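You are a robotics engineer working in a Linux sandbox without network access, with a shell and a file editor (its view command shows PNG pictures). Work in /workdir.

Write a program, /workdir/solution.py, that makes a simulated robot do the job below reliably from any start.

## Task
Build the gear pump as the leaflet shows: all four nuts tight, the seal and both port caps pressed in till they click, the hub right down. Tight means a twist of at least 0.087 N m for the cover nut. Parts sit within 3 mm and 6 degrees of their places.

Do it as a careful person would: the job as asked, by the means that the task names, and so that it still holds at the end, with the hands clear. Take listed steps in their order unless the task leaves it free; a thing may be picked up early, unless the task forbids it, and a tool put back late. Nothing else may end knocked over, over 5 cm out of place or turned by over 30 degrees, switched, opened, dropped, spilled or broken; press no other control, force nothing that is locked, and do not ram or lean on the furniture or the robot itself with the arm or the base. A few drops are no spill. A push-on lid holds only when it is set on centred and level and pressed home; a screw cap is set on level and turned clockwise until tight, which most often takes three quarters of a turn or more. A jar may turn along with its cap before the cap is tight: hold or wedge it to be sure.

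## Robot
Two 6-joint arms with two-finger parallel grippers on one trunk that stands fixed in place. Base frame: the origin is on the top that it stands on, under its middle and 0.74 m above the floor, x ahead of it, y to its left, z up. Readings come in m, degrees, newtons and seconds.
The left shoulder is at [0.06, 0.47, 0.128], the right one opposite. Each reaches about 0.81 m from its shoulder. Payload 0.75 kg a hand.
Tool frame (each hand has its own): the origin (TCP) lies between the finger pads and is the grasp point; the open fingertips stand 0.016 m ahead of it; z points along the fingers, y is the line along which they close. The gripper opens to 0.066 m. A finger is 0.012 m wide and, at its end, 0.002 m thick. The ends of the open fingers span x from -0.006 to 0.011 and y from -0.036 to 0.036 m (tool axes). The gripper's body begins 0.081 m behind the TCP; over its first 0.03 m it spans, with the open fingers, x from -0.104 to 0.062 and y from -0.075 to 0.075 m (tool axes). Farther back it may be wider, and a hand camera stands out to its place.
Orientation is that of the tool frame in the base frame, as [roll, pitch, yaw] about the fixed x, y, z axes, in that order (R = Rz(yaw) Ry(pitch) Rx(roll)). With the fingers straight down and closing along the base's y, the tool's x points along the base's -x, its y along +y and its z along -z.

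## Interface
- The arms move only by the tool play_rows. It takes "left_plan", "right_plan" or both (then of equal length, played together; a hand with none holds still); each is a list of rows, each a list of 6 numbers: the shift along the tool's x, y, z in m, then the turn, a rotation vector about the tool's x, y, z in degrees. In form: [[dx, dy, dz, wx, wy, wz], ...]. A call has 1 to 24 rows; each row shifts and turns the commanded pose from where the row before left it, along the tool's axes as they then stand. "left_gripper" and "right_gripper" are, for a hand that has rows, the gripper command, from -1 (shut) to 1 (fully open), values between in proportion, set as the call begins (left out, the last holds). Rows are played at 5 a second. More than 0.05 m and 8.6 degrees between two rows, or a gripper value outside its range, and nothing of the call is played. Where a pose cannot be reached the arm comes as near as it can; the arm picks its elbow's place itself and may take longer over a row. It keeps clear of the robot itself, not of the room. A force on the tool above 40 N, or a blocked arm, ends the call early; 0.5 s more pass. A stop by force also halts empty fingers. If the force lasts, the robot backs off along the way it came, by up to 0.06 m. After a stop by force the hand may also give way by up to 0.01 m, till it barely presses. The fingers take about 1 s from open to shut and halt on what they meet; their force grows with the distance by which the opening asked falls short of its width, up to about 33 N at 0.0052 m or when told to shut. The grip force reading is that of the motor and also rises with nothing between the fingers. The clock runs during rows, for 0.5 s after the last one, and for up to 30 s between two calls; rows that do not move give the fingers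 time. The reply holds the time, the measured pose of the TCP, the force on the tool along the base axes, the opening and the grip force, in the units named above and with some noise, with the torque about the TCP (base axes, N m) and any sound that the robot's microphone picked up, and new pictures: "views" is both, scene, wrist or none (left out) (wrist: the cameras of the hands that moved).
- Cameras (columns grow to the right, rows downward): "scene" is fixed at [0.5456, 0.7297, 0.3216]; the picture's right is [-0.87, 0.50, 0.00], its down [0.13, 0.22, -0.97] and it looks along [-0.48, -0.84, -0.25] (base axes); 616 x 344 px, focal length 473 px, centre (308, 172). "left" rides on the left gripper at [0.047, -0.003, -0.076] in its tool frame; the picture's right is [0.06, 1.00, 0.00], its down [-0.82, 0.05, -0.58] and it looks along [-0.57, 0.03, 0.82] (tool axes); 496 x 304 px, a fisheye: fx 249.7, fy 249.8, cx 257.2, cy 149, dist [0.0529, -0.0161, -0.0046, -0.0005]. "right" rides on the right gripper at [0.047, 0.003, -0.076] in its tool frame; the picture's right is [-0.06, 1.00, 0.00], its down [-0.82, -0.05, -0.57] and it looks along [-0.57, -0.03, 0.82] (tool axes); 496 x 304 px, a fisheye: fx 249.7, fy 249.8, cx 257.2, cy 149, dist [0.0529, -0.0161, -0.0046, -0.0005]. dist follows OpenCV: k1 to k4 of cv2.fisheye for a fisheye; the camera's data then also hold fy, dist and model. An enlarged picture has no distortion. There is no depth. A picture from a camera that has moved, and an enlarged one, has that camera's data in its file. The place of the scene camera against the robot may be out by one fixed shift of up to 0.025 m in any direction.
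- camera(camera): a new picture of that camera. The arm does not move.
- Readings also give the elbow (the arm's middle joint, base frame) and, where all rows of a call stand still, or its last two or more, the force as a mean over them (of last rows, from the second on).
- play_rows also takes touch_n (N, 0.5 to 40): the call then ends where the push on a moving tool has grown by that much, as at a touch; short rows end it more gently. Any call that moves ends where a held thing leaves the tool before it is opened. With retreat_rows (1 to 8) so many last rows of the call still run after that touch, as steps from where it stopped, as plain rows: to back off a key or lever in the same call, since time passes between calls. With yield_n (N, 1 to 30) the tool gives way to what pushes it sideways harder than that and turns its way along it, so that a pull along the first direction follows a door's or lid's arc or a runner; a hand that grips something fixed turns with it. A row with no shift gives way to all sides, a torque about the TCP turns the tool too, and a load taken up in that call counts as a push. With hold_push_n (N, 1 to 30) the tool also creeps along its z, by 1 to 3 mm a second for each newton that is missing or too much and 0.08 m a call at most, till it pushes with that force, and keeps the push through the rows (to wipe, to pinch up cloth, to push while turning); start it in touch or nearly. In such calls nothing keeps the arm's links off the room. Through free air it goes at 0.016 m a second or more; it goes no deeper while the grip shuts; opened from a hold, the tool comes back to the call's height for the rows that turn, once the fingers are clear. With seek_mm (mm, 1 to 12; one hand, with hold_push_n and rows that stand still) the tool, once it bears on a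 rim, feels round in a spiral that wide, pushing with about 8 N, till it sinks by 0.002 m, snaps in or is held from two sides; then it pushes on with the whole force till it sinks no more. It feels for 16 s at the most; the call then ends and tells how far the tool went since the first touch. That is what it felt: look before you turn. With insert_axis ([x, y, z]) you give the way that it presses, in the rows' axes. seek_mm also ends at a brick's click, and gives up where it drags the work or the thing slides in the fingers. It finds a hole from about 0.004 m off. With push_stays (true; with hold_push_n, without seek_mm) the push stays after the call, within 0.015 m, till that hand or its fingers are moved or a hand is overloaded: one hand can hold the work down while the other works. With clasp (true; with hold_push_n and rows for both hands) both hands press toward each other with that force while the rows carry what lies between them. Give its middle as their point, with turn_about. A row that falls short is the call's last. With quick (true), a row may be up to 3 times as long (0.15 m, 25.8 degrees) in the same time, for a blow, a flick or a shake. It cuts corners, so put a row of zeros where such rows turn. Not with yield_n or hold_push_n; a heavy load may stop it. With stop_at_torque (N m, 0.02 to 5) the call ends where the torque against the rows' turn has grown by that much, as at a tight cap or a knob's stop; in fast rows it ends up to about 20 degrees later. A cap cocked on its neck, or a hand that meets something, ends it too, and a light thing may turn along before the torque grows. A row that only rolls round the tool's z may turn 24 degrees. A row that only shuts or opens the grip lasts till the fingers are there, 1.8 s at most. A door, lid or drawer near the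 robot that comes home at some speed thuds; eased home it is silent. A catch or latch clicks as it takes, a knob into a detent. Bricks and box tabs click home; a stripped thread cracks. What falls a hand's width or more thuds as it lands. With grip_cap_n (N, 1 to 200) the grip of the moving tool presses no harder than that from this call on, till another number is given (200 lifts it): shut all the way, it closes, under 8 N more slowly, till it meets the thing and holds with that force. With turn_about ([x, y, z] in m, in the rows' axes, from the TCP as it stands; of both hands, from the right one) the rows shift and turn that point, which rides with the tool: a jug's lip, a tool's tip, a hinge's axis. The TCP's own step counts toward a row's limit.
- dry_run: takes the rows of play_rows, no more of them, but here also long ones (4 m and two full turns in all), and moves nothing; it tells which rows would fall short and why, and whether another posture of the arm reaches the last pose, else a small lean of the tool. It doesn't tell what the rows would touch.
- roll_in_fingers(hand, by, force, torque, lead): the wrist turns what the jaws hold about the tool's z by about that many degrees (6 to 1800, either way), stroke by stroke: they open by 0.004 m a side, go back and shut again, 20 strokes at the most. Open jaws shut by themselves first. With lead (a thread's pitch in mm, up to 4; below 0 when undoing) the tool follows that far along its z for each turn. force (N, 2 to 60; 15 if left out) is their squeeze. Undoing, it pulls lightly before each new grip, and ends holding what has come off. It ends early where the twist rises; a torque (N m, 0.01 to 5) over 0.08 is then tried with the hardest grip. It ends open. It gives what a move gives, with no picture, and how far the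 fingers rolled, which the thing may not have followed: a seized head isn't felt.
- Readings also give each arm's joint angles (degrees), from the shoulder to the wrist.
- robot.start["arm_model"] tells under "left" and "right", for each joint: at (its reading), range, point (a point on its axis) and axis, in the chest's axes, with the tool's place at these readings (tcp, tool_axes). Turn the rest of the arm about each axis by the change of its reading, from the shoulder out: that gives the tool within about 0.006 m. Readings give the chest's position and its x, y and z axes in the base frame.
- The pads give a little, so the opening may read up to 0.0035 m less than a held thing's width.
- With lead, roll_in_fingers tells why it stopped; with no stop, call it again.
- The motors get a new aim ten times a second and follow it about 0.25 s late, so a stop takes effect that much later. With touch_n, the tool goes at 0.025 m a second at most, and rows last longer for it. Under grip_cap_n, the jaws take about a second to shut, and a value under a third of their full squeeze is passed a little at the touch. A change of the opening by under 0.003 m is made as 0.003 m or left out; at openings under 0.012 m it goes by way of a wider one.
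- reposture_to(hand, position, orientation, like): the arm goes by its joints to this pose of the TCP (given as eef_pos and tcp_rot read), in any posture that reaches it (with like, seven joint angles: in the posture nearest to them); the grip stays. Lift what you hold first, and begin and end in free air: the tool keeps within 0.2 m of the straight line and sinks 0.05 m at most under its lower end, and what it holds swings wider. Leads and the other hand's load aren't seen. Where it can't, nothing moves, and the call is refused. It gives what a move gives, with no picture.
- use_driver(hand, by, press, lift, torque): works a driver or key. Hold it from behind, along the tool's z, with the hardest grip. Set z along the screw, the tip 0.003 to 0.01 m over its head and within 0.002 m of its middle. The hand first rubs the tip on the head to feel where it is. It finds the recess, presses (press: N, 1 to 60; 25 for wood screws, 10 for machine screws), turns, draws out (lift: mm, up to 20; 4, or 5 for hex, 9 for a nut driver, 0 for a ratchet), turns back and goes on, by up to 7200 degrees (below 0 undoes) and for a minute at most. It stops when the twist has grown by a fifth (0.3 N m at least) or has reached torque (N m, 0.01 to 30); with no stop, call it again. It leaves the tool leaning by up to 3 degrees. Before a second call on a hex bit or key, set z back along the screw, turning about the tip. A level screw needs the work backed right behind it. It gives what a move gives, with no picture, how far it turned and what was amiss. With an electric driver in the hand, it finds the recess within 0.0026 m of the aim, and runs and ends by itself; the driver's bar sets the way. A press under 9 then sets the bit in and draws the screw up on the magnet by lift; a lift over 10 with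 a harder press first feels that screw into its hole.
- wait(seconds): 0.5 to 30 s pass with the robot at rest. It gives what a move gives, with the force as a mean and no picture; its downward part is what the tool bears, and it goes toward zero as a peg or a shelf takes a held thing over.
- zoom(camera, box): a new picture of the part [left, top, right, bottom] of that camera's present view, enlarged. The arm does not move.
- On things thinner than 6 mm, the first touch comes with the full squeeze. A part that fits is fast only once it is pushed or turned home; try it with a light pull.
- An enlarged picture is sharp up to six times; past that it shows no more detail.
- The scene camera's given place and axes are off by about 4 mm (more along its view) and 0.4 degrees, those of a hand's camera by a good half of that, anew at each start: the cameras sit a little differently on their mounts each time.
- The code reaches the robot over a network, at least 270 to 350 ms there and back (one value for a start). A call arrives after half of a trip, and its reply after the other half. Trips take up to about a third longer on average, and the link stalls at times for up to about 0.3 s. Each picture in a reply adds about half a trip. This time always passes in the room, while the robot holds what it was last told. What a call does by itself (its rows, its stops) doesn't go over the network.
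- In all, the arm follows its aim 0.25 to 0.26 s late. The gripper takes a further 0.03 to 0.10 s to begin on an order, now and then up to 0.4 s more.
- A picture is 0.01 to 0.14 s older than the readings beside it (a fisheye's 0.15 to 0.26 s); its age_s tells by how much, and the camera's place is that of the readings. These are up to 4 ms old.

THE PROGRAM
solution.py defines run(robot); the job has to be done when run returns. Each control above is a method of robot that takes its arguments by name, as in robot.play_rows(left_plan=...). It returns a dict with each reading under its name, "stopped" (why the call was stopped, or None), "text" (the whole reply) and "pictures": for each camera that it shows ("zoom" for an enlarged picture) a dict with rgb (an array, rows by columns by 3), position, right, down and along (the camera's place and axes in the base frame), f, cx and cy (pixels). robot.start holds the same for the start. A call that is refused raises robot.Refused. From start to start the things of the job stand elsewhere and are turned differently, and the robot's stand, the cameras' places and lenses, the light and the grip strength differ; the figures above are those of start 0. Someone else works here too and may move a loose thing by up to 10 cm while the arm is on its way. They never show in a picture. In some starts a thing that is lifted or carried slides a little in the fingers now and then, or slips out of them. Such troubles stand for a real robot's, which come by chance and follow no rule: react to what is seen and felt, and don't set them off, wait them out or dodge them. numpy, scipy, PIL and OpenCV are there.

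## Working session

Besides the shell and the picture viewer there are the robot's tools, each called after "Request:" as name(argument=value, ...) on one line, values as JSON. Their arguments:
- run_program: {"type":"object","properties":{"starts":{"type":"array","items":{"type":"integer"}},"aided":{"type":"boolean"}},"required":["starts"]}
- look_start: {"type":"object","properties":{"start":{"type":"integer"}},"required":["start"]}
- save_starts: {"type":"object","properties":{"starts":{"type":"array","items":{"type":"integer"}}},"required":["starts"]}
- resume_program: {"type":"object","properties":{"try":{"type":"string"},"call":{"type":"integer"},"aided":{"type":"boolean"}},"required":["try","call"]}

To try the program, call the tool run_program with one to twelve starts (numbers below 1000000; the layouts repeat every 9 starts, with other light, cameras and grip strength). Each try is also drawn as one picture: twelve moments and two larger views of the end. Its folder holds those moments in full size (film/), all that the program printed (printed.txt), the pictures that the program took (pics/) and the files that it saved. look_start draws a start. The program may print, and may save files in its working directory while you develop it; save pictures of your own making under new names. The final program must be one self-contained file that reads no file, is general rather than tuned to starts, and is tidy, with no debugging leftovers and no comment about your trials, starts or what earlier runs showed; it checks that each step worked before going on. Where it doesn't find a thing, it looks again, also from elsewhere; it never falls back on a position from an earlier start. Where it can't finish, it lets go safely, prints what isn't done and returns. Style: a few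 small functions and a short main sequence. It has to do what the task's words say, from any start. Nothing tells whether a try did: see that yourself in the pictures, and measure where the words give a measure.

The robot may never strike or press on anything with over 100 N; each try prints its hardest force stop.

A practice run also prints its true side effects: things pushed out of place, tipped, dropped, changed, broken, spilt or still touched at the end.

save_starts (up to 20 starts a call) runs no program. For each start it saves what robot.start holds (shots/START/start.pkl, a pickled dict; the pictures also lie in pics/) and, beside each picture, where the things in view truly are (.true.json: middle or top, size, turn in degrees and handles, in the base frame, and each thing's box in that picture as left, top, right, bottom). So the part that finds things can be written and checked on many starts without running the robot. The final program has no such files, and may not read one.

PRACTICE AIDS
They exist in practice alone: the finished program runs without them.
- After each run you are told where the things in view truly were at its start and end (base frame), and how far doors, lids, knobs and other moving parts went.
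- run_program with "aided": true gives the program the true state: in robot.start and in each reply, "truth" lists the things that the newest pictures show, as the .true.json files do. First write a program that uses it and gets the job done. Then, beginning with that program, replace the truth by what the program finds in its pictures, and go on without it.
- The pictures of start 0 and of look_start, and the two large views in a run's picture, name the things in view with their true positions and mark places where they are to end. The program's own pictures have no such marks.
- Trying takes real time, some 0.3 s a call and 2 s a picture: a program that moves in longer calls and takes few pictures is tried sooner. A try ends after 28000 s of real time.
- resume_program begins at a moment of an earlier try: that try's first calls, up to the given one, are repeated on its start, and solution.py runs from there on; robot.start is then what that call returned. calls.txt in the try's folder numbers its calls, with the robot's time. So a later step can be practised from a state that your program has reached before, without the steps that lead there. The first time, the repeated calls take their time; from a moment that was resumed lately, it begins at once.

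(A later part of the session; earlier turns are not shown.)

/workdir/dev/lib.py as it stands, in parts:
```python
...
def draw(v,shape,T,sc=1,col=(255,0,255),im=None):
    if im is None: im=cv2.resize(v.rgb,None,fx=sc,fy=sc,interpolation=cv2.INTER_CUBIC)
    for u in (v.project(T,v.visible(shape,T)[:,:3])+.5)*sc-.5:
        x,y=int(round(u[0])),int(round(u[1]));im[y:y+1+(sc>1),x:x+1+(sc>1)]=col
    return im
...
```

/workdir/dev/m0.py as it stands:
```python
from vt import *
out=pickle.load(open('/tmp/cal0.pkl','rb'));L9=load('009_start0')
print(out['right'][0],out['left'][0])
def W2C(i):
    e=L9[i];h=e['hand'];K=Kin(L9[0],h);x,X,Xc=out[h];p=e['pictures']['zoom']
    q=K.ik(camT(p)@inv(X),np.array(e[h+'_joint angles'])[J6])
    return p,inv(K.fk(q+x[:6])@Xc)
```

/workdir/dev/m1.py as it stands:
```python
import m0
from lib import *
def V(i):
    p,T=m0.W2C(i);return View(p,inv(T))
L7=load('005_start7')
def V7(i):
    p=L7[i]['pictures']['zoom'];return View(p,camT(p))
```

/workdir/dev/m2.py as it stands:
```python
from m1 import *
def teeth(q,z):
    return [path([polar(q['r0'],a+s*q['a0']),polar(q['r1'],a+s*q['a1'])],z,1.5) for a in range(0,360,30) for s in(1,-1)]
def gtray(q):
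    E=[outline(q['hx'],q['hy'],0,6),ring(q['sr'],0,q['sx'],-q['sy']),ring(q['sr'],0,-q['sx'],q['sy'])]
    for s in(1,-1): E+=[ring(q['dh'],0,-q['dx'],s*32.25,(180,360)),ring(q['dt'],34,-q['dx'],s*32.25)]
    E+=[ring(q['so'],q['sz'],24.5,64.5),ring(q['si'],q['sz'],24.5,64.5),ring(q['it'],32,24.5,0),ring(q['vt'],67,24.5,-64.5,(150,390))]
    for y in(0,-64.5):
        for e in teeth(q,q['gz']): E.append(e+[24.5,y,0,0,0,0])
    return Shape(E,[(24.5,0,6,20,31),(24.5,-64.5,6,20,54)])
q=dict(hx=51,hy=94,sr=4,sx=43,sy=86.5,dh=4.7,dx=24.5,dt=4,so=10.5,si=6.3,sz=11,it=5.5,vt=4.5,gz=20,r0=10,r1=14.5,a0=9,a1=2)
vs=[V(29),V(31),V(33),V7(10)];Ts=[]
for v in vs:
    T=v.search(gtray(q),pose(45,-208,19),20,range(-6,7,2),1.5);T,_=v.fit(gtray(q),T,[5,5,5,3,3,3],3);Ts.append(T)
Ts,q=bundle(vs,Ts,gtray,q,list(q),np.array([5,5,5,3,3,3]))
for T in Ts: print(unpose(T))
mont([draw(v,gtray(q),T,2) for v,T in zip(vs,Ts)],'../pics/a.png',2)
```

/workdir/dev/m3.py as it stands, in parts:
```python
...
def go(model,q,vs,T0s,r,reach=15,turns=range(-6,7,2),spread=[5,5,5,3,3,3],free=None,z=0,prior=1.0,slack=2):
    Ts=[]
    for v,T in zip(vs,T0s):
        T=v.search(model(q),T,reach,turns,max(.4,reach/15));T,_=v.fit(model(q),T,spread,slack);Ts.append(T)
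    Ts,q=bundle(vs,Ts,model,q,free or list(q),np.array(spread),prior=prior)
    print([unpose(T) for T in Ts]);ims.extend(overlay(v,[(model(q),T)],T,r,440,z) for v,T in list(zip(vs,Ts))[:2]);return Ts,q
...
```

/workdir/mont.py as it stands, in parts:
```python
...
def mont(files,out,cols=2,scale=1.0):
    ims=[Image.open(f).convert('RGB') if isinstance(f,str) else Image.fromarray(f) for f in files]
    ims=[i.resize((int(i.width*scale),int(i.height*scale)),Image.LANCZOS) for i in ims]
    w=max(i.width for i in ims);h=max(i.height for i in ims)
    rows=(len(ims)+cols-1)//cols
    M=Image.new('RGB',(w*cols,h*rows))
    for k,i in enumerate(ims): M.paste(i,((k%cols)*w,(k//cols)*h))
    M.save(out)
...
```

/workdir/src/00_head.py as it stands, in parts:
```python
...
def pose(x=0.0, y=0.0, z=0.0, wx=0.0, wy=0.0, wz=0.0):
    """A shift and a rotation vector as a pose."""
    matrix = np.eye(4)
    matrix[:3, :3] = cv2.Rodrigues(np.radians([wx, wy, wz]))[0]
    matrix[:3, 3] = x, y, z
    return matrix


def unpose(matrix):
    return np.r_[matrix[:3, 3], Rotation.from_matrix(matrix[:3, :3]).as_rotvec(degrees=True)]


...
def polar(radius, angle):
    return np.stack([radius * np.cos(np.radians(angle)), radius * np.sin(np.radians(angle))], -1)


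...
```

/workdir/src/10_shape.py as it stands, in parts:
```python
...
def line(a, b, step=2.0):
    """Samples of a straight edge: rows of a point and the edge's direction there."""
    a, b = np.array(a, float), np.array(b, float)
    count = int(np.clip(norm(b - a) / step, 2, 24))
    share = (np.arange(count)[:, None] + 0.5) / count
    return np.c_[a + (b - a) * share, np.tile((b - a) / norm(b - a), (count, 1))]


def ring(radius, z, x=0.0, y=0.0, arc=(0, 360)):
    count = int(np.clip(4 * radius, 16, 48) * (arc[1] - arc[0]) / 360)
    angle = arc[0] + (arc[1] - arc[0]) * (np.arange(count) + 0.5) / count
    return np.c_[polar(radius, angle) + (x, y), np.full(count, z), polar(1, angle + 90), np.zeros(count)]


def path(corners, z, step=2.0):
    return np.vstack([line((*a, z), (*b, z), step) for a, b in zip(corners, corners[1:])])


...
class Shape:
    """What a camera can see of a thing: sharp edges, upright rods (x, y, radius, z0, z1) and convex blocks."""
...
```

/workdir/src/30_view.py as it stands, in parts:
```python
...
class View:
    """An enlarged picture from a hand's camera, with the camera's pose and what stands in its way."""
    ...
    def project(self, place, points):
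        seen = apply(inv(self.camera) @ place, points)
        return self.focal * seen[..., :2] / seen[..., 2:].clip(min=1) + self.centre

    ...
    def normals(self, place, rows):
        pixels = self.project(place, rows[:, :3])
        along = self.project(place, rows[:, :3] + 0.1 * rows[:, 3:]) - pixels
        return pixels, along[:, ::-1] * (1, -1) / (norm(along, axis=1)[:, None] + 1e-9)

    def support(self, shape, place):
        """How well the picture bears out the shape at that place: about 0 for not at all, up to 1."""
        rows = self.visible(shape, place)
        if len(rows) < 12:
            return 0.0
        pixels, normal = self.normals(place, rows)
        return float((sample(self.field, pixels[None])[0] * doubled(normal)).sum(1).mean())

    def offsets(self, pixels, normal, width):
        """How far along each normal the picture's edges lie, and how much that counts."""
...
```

View /workdir/pics/a.png

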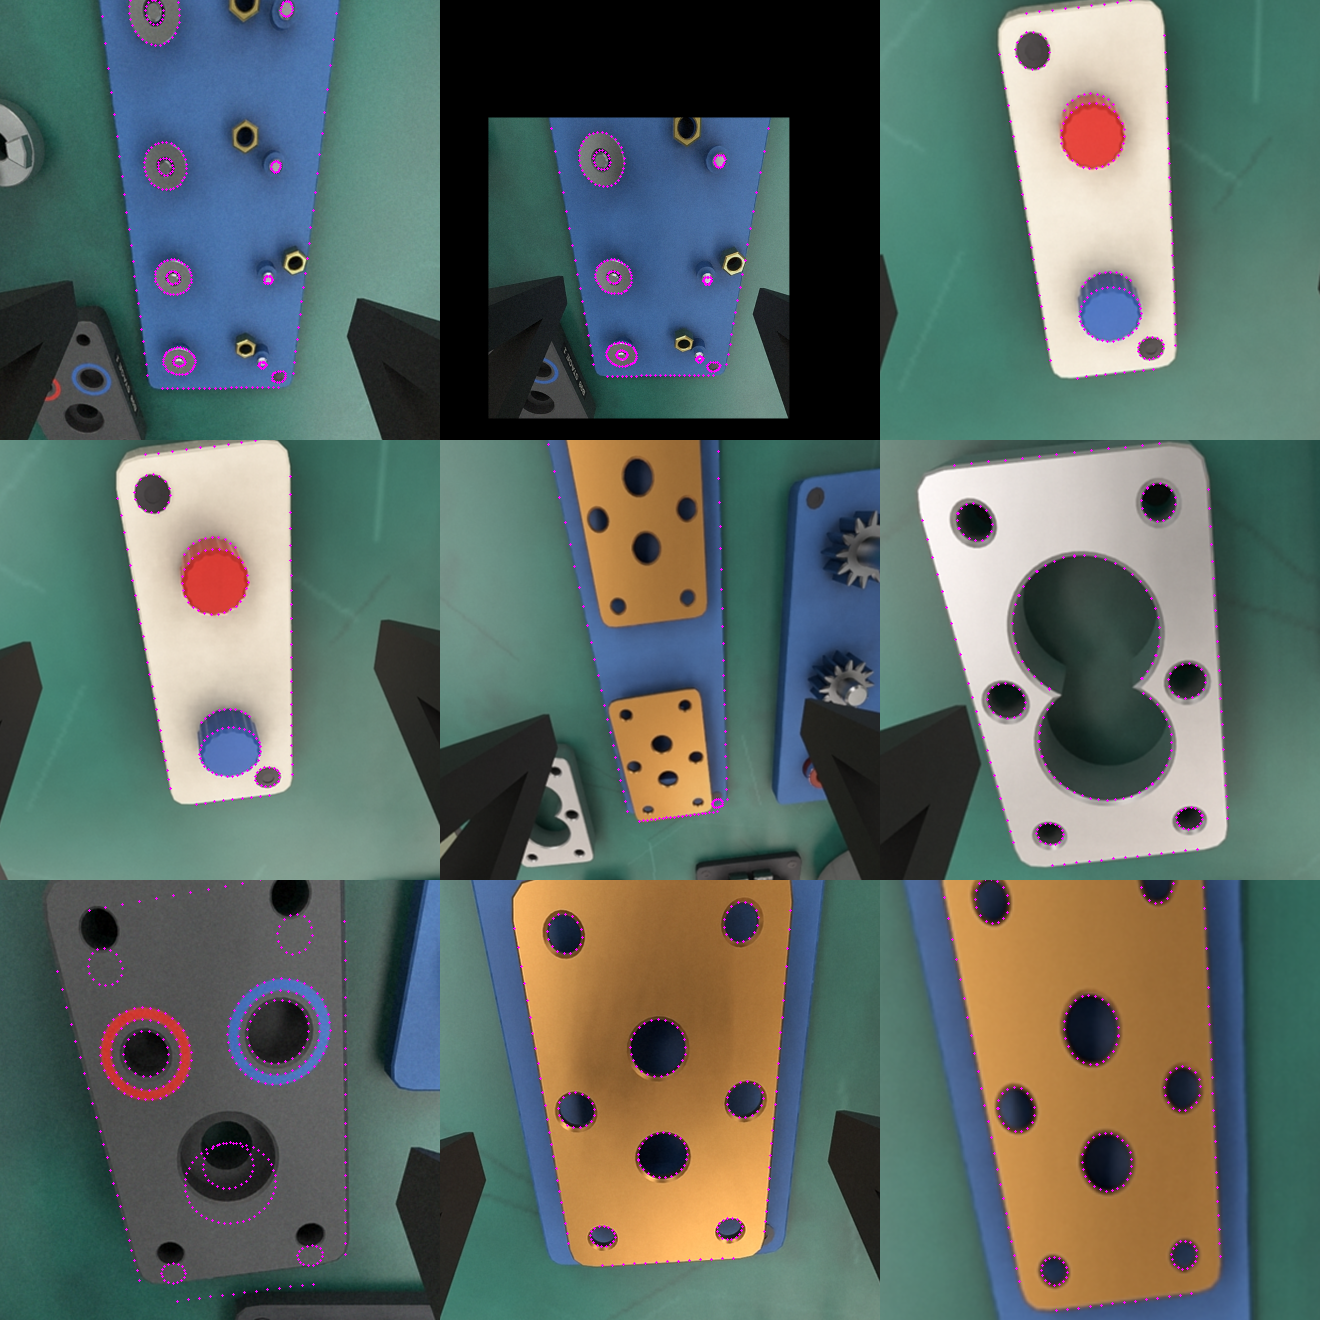

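```bash
cd /workdir/dev; cat > m4.py <<'E'
from m3 import *
go(cover,dict(hx=27.5,hy=46.5,sr=3.4,c=.5,rx=13.4,ry=13.4,bx=13.4,by=13.4,r1=7,r2=9,b1=8,b2=10,r3=4.7,b3=6,o=11.1,gy=13.4,oz=10),[V(57)],[pose(70,152,0,wz=9)],55,prior=3)
exec(open('m2.py').read().split('vs=[')[0].split('\n',1)[1])
q={'hx': 51.49, 'hy': 94.4, 'sr': 4.07, 'sx': 43.86, 'sy': 86.73, 'dh': 4.81, 'dx': 24.52, 'dt': 3.63, 'so': 11.0, 'si': 6.23, 'sz': 10.07, 'it': 5.35, 'vt': 4.55, 'gz': 19.55, 'r0': 11.08, 'r1': 14.47, 'a0': 9.36, 'a1': 1.98}
TT,_=V7(10).fit(gtray(q),pose(50.77,-211.7,14.62,0,-2.44,-.37),[5,5,5,3,3,3],1)
def tooth(q,z):
    return [line((*polar(q['r0'],a+s*q['a0']),z-q['z0']),(*polar(q['r1'],a+s*q['a1']),z-q['z1']),1) for a in range(0,360,30) for s in(1,-1)]
def drive(q):
    return Shape(tooth(q,34)+[ring(q['t0'],81,arc=(150,390)),ring(q['t1'],81-q['c'],arc=(200,340)),line((-3,q['fy'],81-q['c']),(3,q['fy'],81-q['c']),1),ring(q['s1'],q['sz'],arc=(190,350)),ring(q['t1'],q['sz2'],arc=(200,340))],[(0,0,q['R'],34,66),(0,0,q['t1'],70,80)])
def idler(q):
    return Shape(tooth(q,34)+[ring(q['t0'],46),ring(q['R'],46-q['c'],arc=(200,340))],[(0,0,q['R'],34,45)])
def seal(q):
    return Shape([ring(q['R'],16-q['c']),ring(q['r'],16-q['c2']),ring(q['r2'],16),ring(q['R'],q['z1'],arc=(210,330)),ring(q['R'],q['z2'],arc=(210,330))])
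sp=[1,1,.05,.1,.1,2]
go(drive,dict(r0=11.1,r1=14.5,a0=9.4,a1=2,z0=0.3,z1=.5,t0=4.2,t1=5,c=.8,fy=4,s1=6,sz=67,sz2=68,R=6),[V7(8)],[TT@pose(24.5,-64.5,-14)],28,1,(0,),sp,z=50,slack=.5)
go(idler,dict(r0=11.1,r1=14.5,a0=9.4,a1=2,z0=0.3,z1=.5,t0=5,c=1,R=6),[V7(9)],[TT@pose(24.5,0,-14)],22,1,(0,),sp,z=34,slack=.5)
go(seal,dict(R=11,c=.4,c2=.7,r=6.2,r2=7,z1=13,z2=10),[V7(12)],[TT@pose(24.5,64.5,-6)],16,3,(0,),[2,2,.1,.1,.1,.1],z=14,slack=.5)
def hub(q):
    E=[ring(q['R'],q['z']),ring(q['r'],q['z']-.3),line((-2.5,q['fy'],q['fz']),(2.5,q['fy'],q['fz']),.7)]
    for a in(90,210,330):
        E.append(path([polar(q['j0'],a),polar(q['j1'],a-q['b1']),polar(q['j2'],a-q['b2']),polar(q['j3'],a),polar(q['j2'],a+q['b2']),polar(q['j1'],a+q['b1']),polar(q['j0'],a)][1:-1],22,1))
        E.append(path([polar(q['j1'],a-q['b1']),polar(q['j1'],a+q['b1'])],22,1))
    return Shape(E)
go(hub,dict(R=14.8,z=15,r=5.2,fy=4.3,fz=13.5,j0=6,j1=7.5,b1=20,j2=14.2,b2=22,j3=14.2),[V(59),V(61)],[pose(62,277,-3,wz=23)]*2,20,5,range(-12,13,3),[3,3,3,1,1,5],z=16,slack=1)
mont(ims,'../pics/a.png',3,1.2)
E
time python3 m4.py
```

```text
[ -2.04  -0.03  -0.97   4.17   1.29   0.1   -1.93   1.23  -3.41   0.3    0.36   0.28 120.64  18.71  28.37  -0.62] [ -0.54  -0.72   1.     0.62  -1.97  -3.88   0.24   0.71   3.05  -0.1   -0.19  -0.1  122.39  18.39  26.51   0.39]
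{'hx': 28.08, 'hy': 47.06, 'sr': 3.41, 'c': -1.07, 'rx': 14.18, 'ry': 12.58, 'bx': 14.1, 'by': 12.61, 'r1': 7.35, 'r2': 9.58, 'b1': 8.38, 'b2': 10.57, 'r3': 4.77, 'b3': 6.38, 'o': 11.41, 'gy': 13.35, 'oz': 13.08} support [0.95]
[array([ 70.1 , 150.73,  -4.78,   0.02,  -0.14,   9.4 ])]
{'r0': 11.46, 'r1': 15.0, 'a0': 9.36, 'a1': 2.41, 'z0': 1.49, 'z1': 0.2, 't0': 4.96, 't1': 4.97, 'c': -0.04, 'fy': 3.69, 's1': 5.96, 'sz': 66.59, 'sz2': 66.0, 'R': 5.9} support [0.9]
[array([  75.22, -276.94,    1.78,   -0.31,   -1.98,   -0.44])]
{'r0': 9.4, 'r1': 14.61, 'a0': 8.51, 'a1': 2.13, 'z0': 0.94, 'z1': 0.88, 't0': 4.83, 'c': 1.25, 'R': 5.99} support [0.7]
[array([  75.85, -211.23,    1.69,   -0.15,   -2.33,   -0.66])]
{'R': 11.12, 'c': 1.47, 'c2': 1.13, 'r': 6.38, 'r2': 6.83, 'z1': 14.47, 'z2': 9.3} support [0.97]
[array([  72.94, -147.43,    9.58,    0.01,   -2.43,   -0.36])]
{'R': 14.67, 'z': 15.21, 'r': 5.15, 'fy': 3.58, 'fz': 14.14, 'j0': 6.0, 'j1': 8.08, 'b1': 19.77, 'j2': 14.57, 'b2': 21.88, 'j3': 14.52} support [0.85, 0.78]
[array([ 61.84, 276.77,  -2.79,   1.65,   0.12,  23.67]), array([ 61.93, 275.16,  -4.1 ,  -1.36,  -0.52,  21.74])]
real	0m2.969s
user	0m3.413s
sys	0m0.103s
```

View /workdir/pics/a.png

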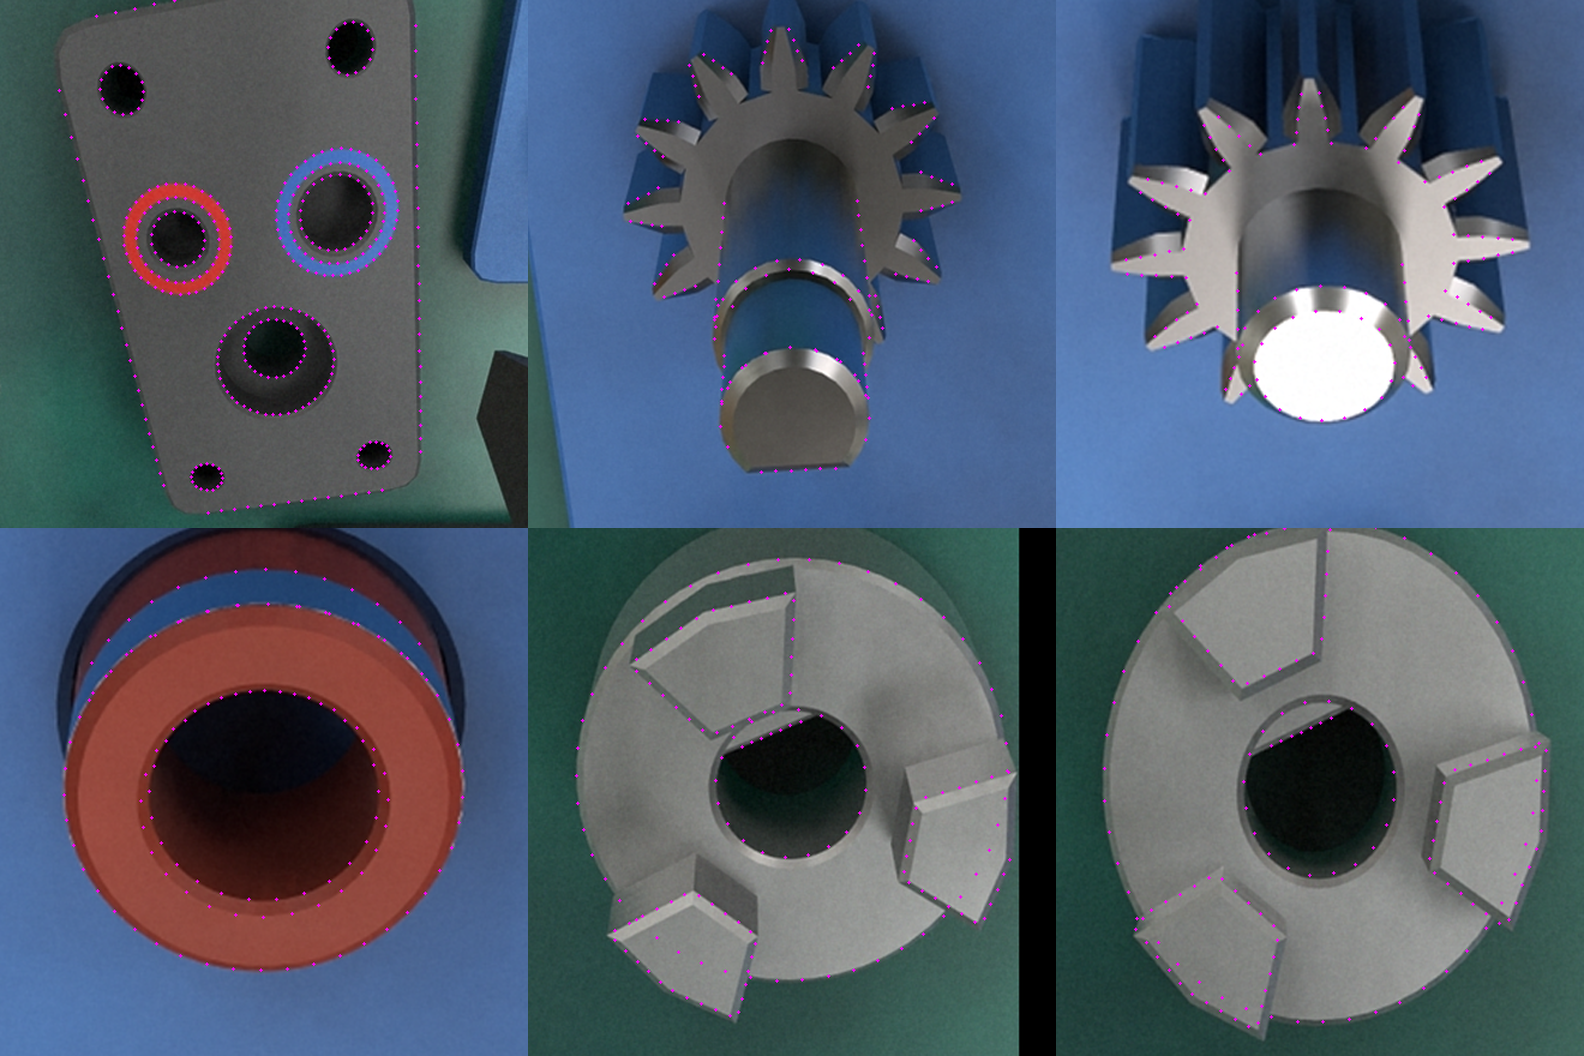

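```bash
cd /workdir/dev; cat > m5.py <<'E'
from m1 import *
L9=m0.L9
def fing(q,w):
    E=[]
    for s in(1,-1):
        P=lambda x,y,z:(x,s*(w/2+y),z)
        A=(q['xb'],q['y0'],16);B=(q['xa'],q['y1'],16)
        E+=[line(P(q['xb']-.7,q['y0'],16),P(q['xa']+.7,q['y1'],16),.8),line(P(q['xa']-q['k1'],q['y1']+q['k0'],15),P(q['xa']-q['k1']*30,q['y1']+q['k0']*30,-14)),
            line(P(q['xb']+q['k2'],q['y0']+q['t']+q['k3'],15),P(q['xb']+q['k2']*20,q['y0']+q['t']+q['k3']*20,-4)),line(P(q['xb'],q['y0']+.3,16),P(q['xb'],q['y0']+q['t']-.3,16),.5)]
    return np.vstack(E)
q=dict(xa=-2.8,xb=7.2,y0=0,y1=0,k0=.1,k1=.36,k2=.25,k3=.45,t=1.5);K=list(q);x0=np.array(list(q.values()))
C=m0.out['right'][2]
vw=lambda i,C:View(L9[i]['pictures']['zoom'],C)
picks=[(4,66,[(140,238),(152,288),(515,215),(508,267)],[(41,643),(644,552),(0,297),(644,238)]),(8,L9[8]['right_gripper_width']*1e3,[(270,231),(275,279),(384,223),(383,273)],[(218,643),(473,643),(0,347),(644,304)]),(10,0,[],[(306,643),(395,643),(103,345),(558,321)])]
I=np.eye(4)
def f(x):
    q=dict(zip(K,x[1:]));r=[]
    for i,w,pts,ln in picks:
        v=vs[i];v.camera=pose(0,x[0],0)@C
        if pts: r.append((v.project(I,np.array([(q['xb'],-w/2-q['y0'],16),(q['xa'],-w/2-q['y1'],16),(q['xb'],w/2+q['y0'],16),(q['xa'],w/2+q['y1'],16)]))-(np.array(pts)/1.3-.5)).ravel())
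        for (s,kind),u in zip(((-1,0),(1,0),(-1,1),(1,1)),ln):
            P=[(q['xa']-q['k1']*h,s*(w/2+q['y1']+q['k0']*h),16-h) if kind==0 else (q['xb']+q['k2']*h,s*(w/2+q['y0']+q['t']+q['k3']*h),16-h) for h in(0,20)]
            a,b=v.project(I,np.array(P));d=(b-a)/norm(b-a);e=np.array(u)/1.3-.5-a;r.append([d[0]*e[1]-d[1]*e[0]])
    return np.r_[np.concatenate(r),(x[1:]-x0)*[.1,.1,.3,.3,1,1,1,1,3]]
vs={i:vw(i,C) for i in(4,6,8,10)}
s=least_squares(f,np.r_[0,x0]);print(s.x,s.fun);q=dict(zip(K,s.x[1:]));C=pose(0,s.x[0],0)@C
for wd in(3,2,1.5,1,1,1):
    obs=[]
    for i,v in vs.items():
        v.camera=C;w=L9[i]['right_gripper_width']*1e3;R=fing(q,w);px,n=v.normals(I,R);o,wt=v.offsets(px,n,wd);wt*=((px>3)&(px<492)).all(1);obs.append((v,w,px+o[:,None]*n,n,wt))
    def g(x):
        qq=dict(zip(K,x[1:]))
        return np.r_[np.concatenate([((v.project(pose(0,-x[0],0),fing0(qq,w))-u)*n).sum(1)*wt for v,w,u,n,wt in obs[:3]]),(x[1:]-x0)*.1]
    cnt=len(fing(q,0));line0=line
    def fing0(qq,w):
        b=fing(q,w)[:,:3];return b+sum((fing(dict(q,**{k:q[k]+1e-4}),w)[:,:3]-b)/1e-4*(qq[k]-q[k]) for k in K)
    s=least_squares(g,np.r_[0,list(q.values())]);q=dict(zip(K,s.x[1:]));C=pose(0,s.x[0],0)@C
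print({k:round(v,3) for k,v in q.items()},np.abs(s.fun).mean(),C[:3,3])
ims=[]
for i in(4,8,10):
    v=vs[i];v.camera=C;ims.append(draw(v,Shape([fing(q,L9[i]['right_gripper_width']*1e3)]),I))
for i in(38,40,42):
    v=vw(i,m0.out['left'][2]);S=Shape([fing(q,L9[i]['left_gripper_width']*1e3)]);T,inf=v.fit(S,I,[3,3,3,.1,.1,.1],4);print(unpose(T),v.support(S,T));ims.append(draw(v,S,T))
mont(ims,'../pics/a.png',3)
E
time python3 m5.py
```

```text
[ -2.04  -0.03  -0.97   4.17   1.29   0.1   -1.93   1.23  -3.41   0.3    0.36   0.28 120.64  18.71  28.37  -0.62] [ -0.54  -0.72   1.     0.62  -1.97  -3.88   0.24   0.71   3.05  -0.1   -0.19  -0.1  122.39  18.39  26.51   0.39]
[-0.01 -2.34  7.27 -0.13 -0.03  0.09  0.32  0.19  0.46  1.17] [ 0.98  0.73  0.98 -0.79  1.28  0.83  1.72 -0.7  -3.14 -4.08 -7.84 -2.93  0.79  0.03  1.06  0.59 -0.18  0.9   0.99  0.35  2.71  3.44  3.34 -1.65 -1.63 -2.1  -0.53  2.31  0.05  0.01 -0.04 -0.01 -0.01
 -0.04 -0.06  0.01 -1.  ]
{'xa': np.float64(-2.664), 'xb': np.float64(7.318), 'y0': np.float64(-0.106), 'y1': np.float64(-0.134), 'k0': np.float64(0.105), 'k1': np.float64(0.372), 'k2': np.float64(0.194), 'k3': np.float64(0.458), 't': np.float64(1.547)} 0.16456816233151036 [ 46.83   1.11 -78.42]
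[ 1.06 -0.26  1.68  0.   -0.01  0.07] 0.968461526727054
[ 1.07 -0.26  1.65 -0.   -0.01  0.07] 0.9625276903770438
[ 1.12 -0.28  1.49  0.01 -0.    0.03] 0.9833345736464767
real	0m2.610s
user	0m2.621s
sys	0m0.138s
```

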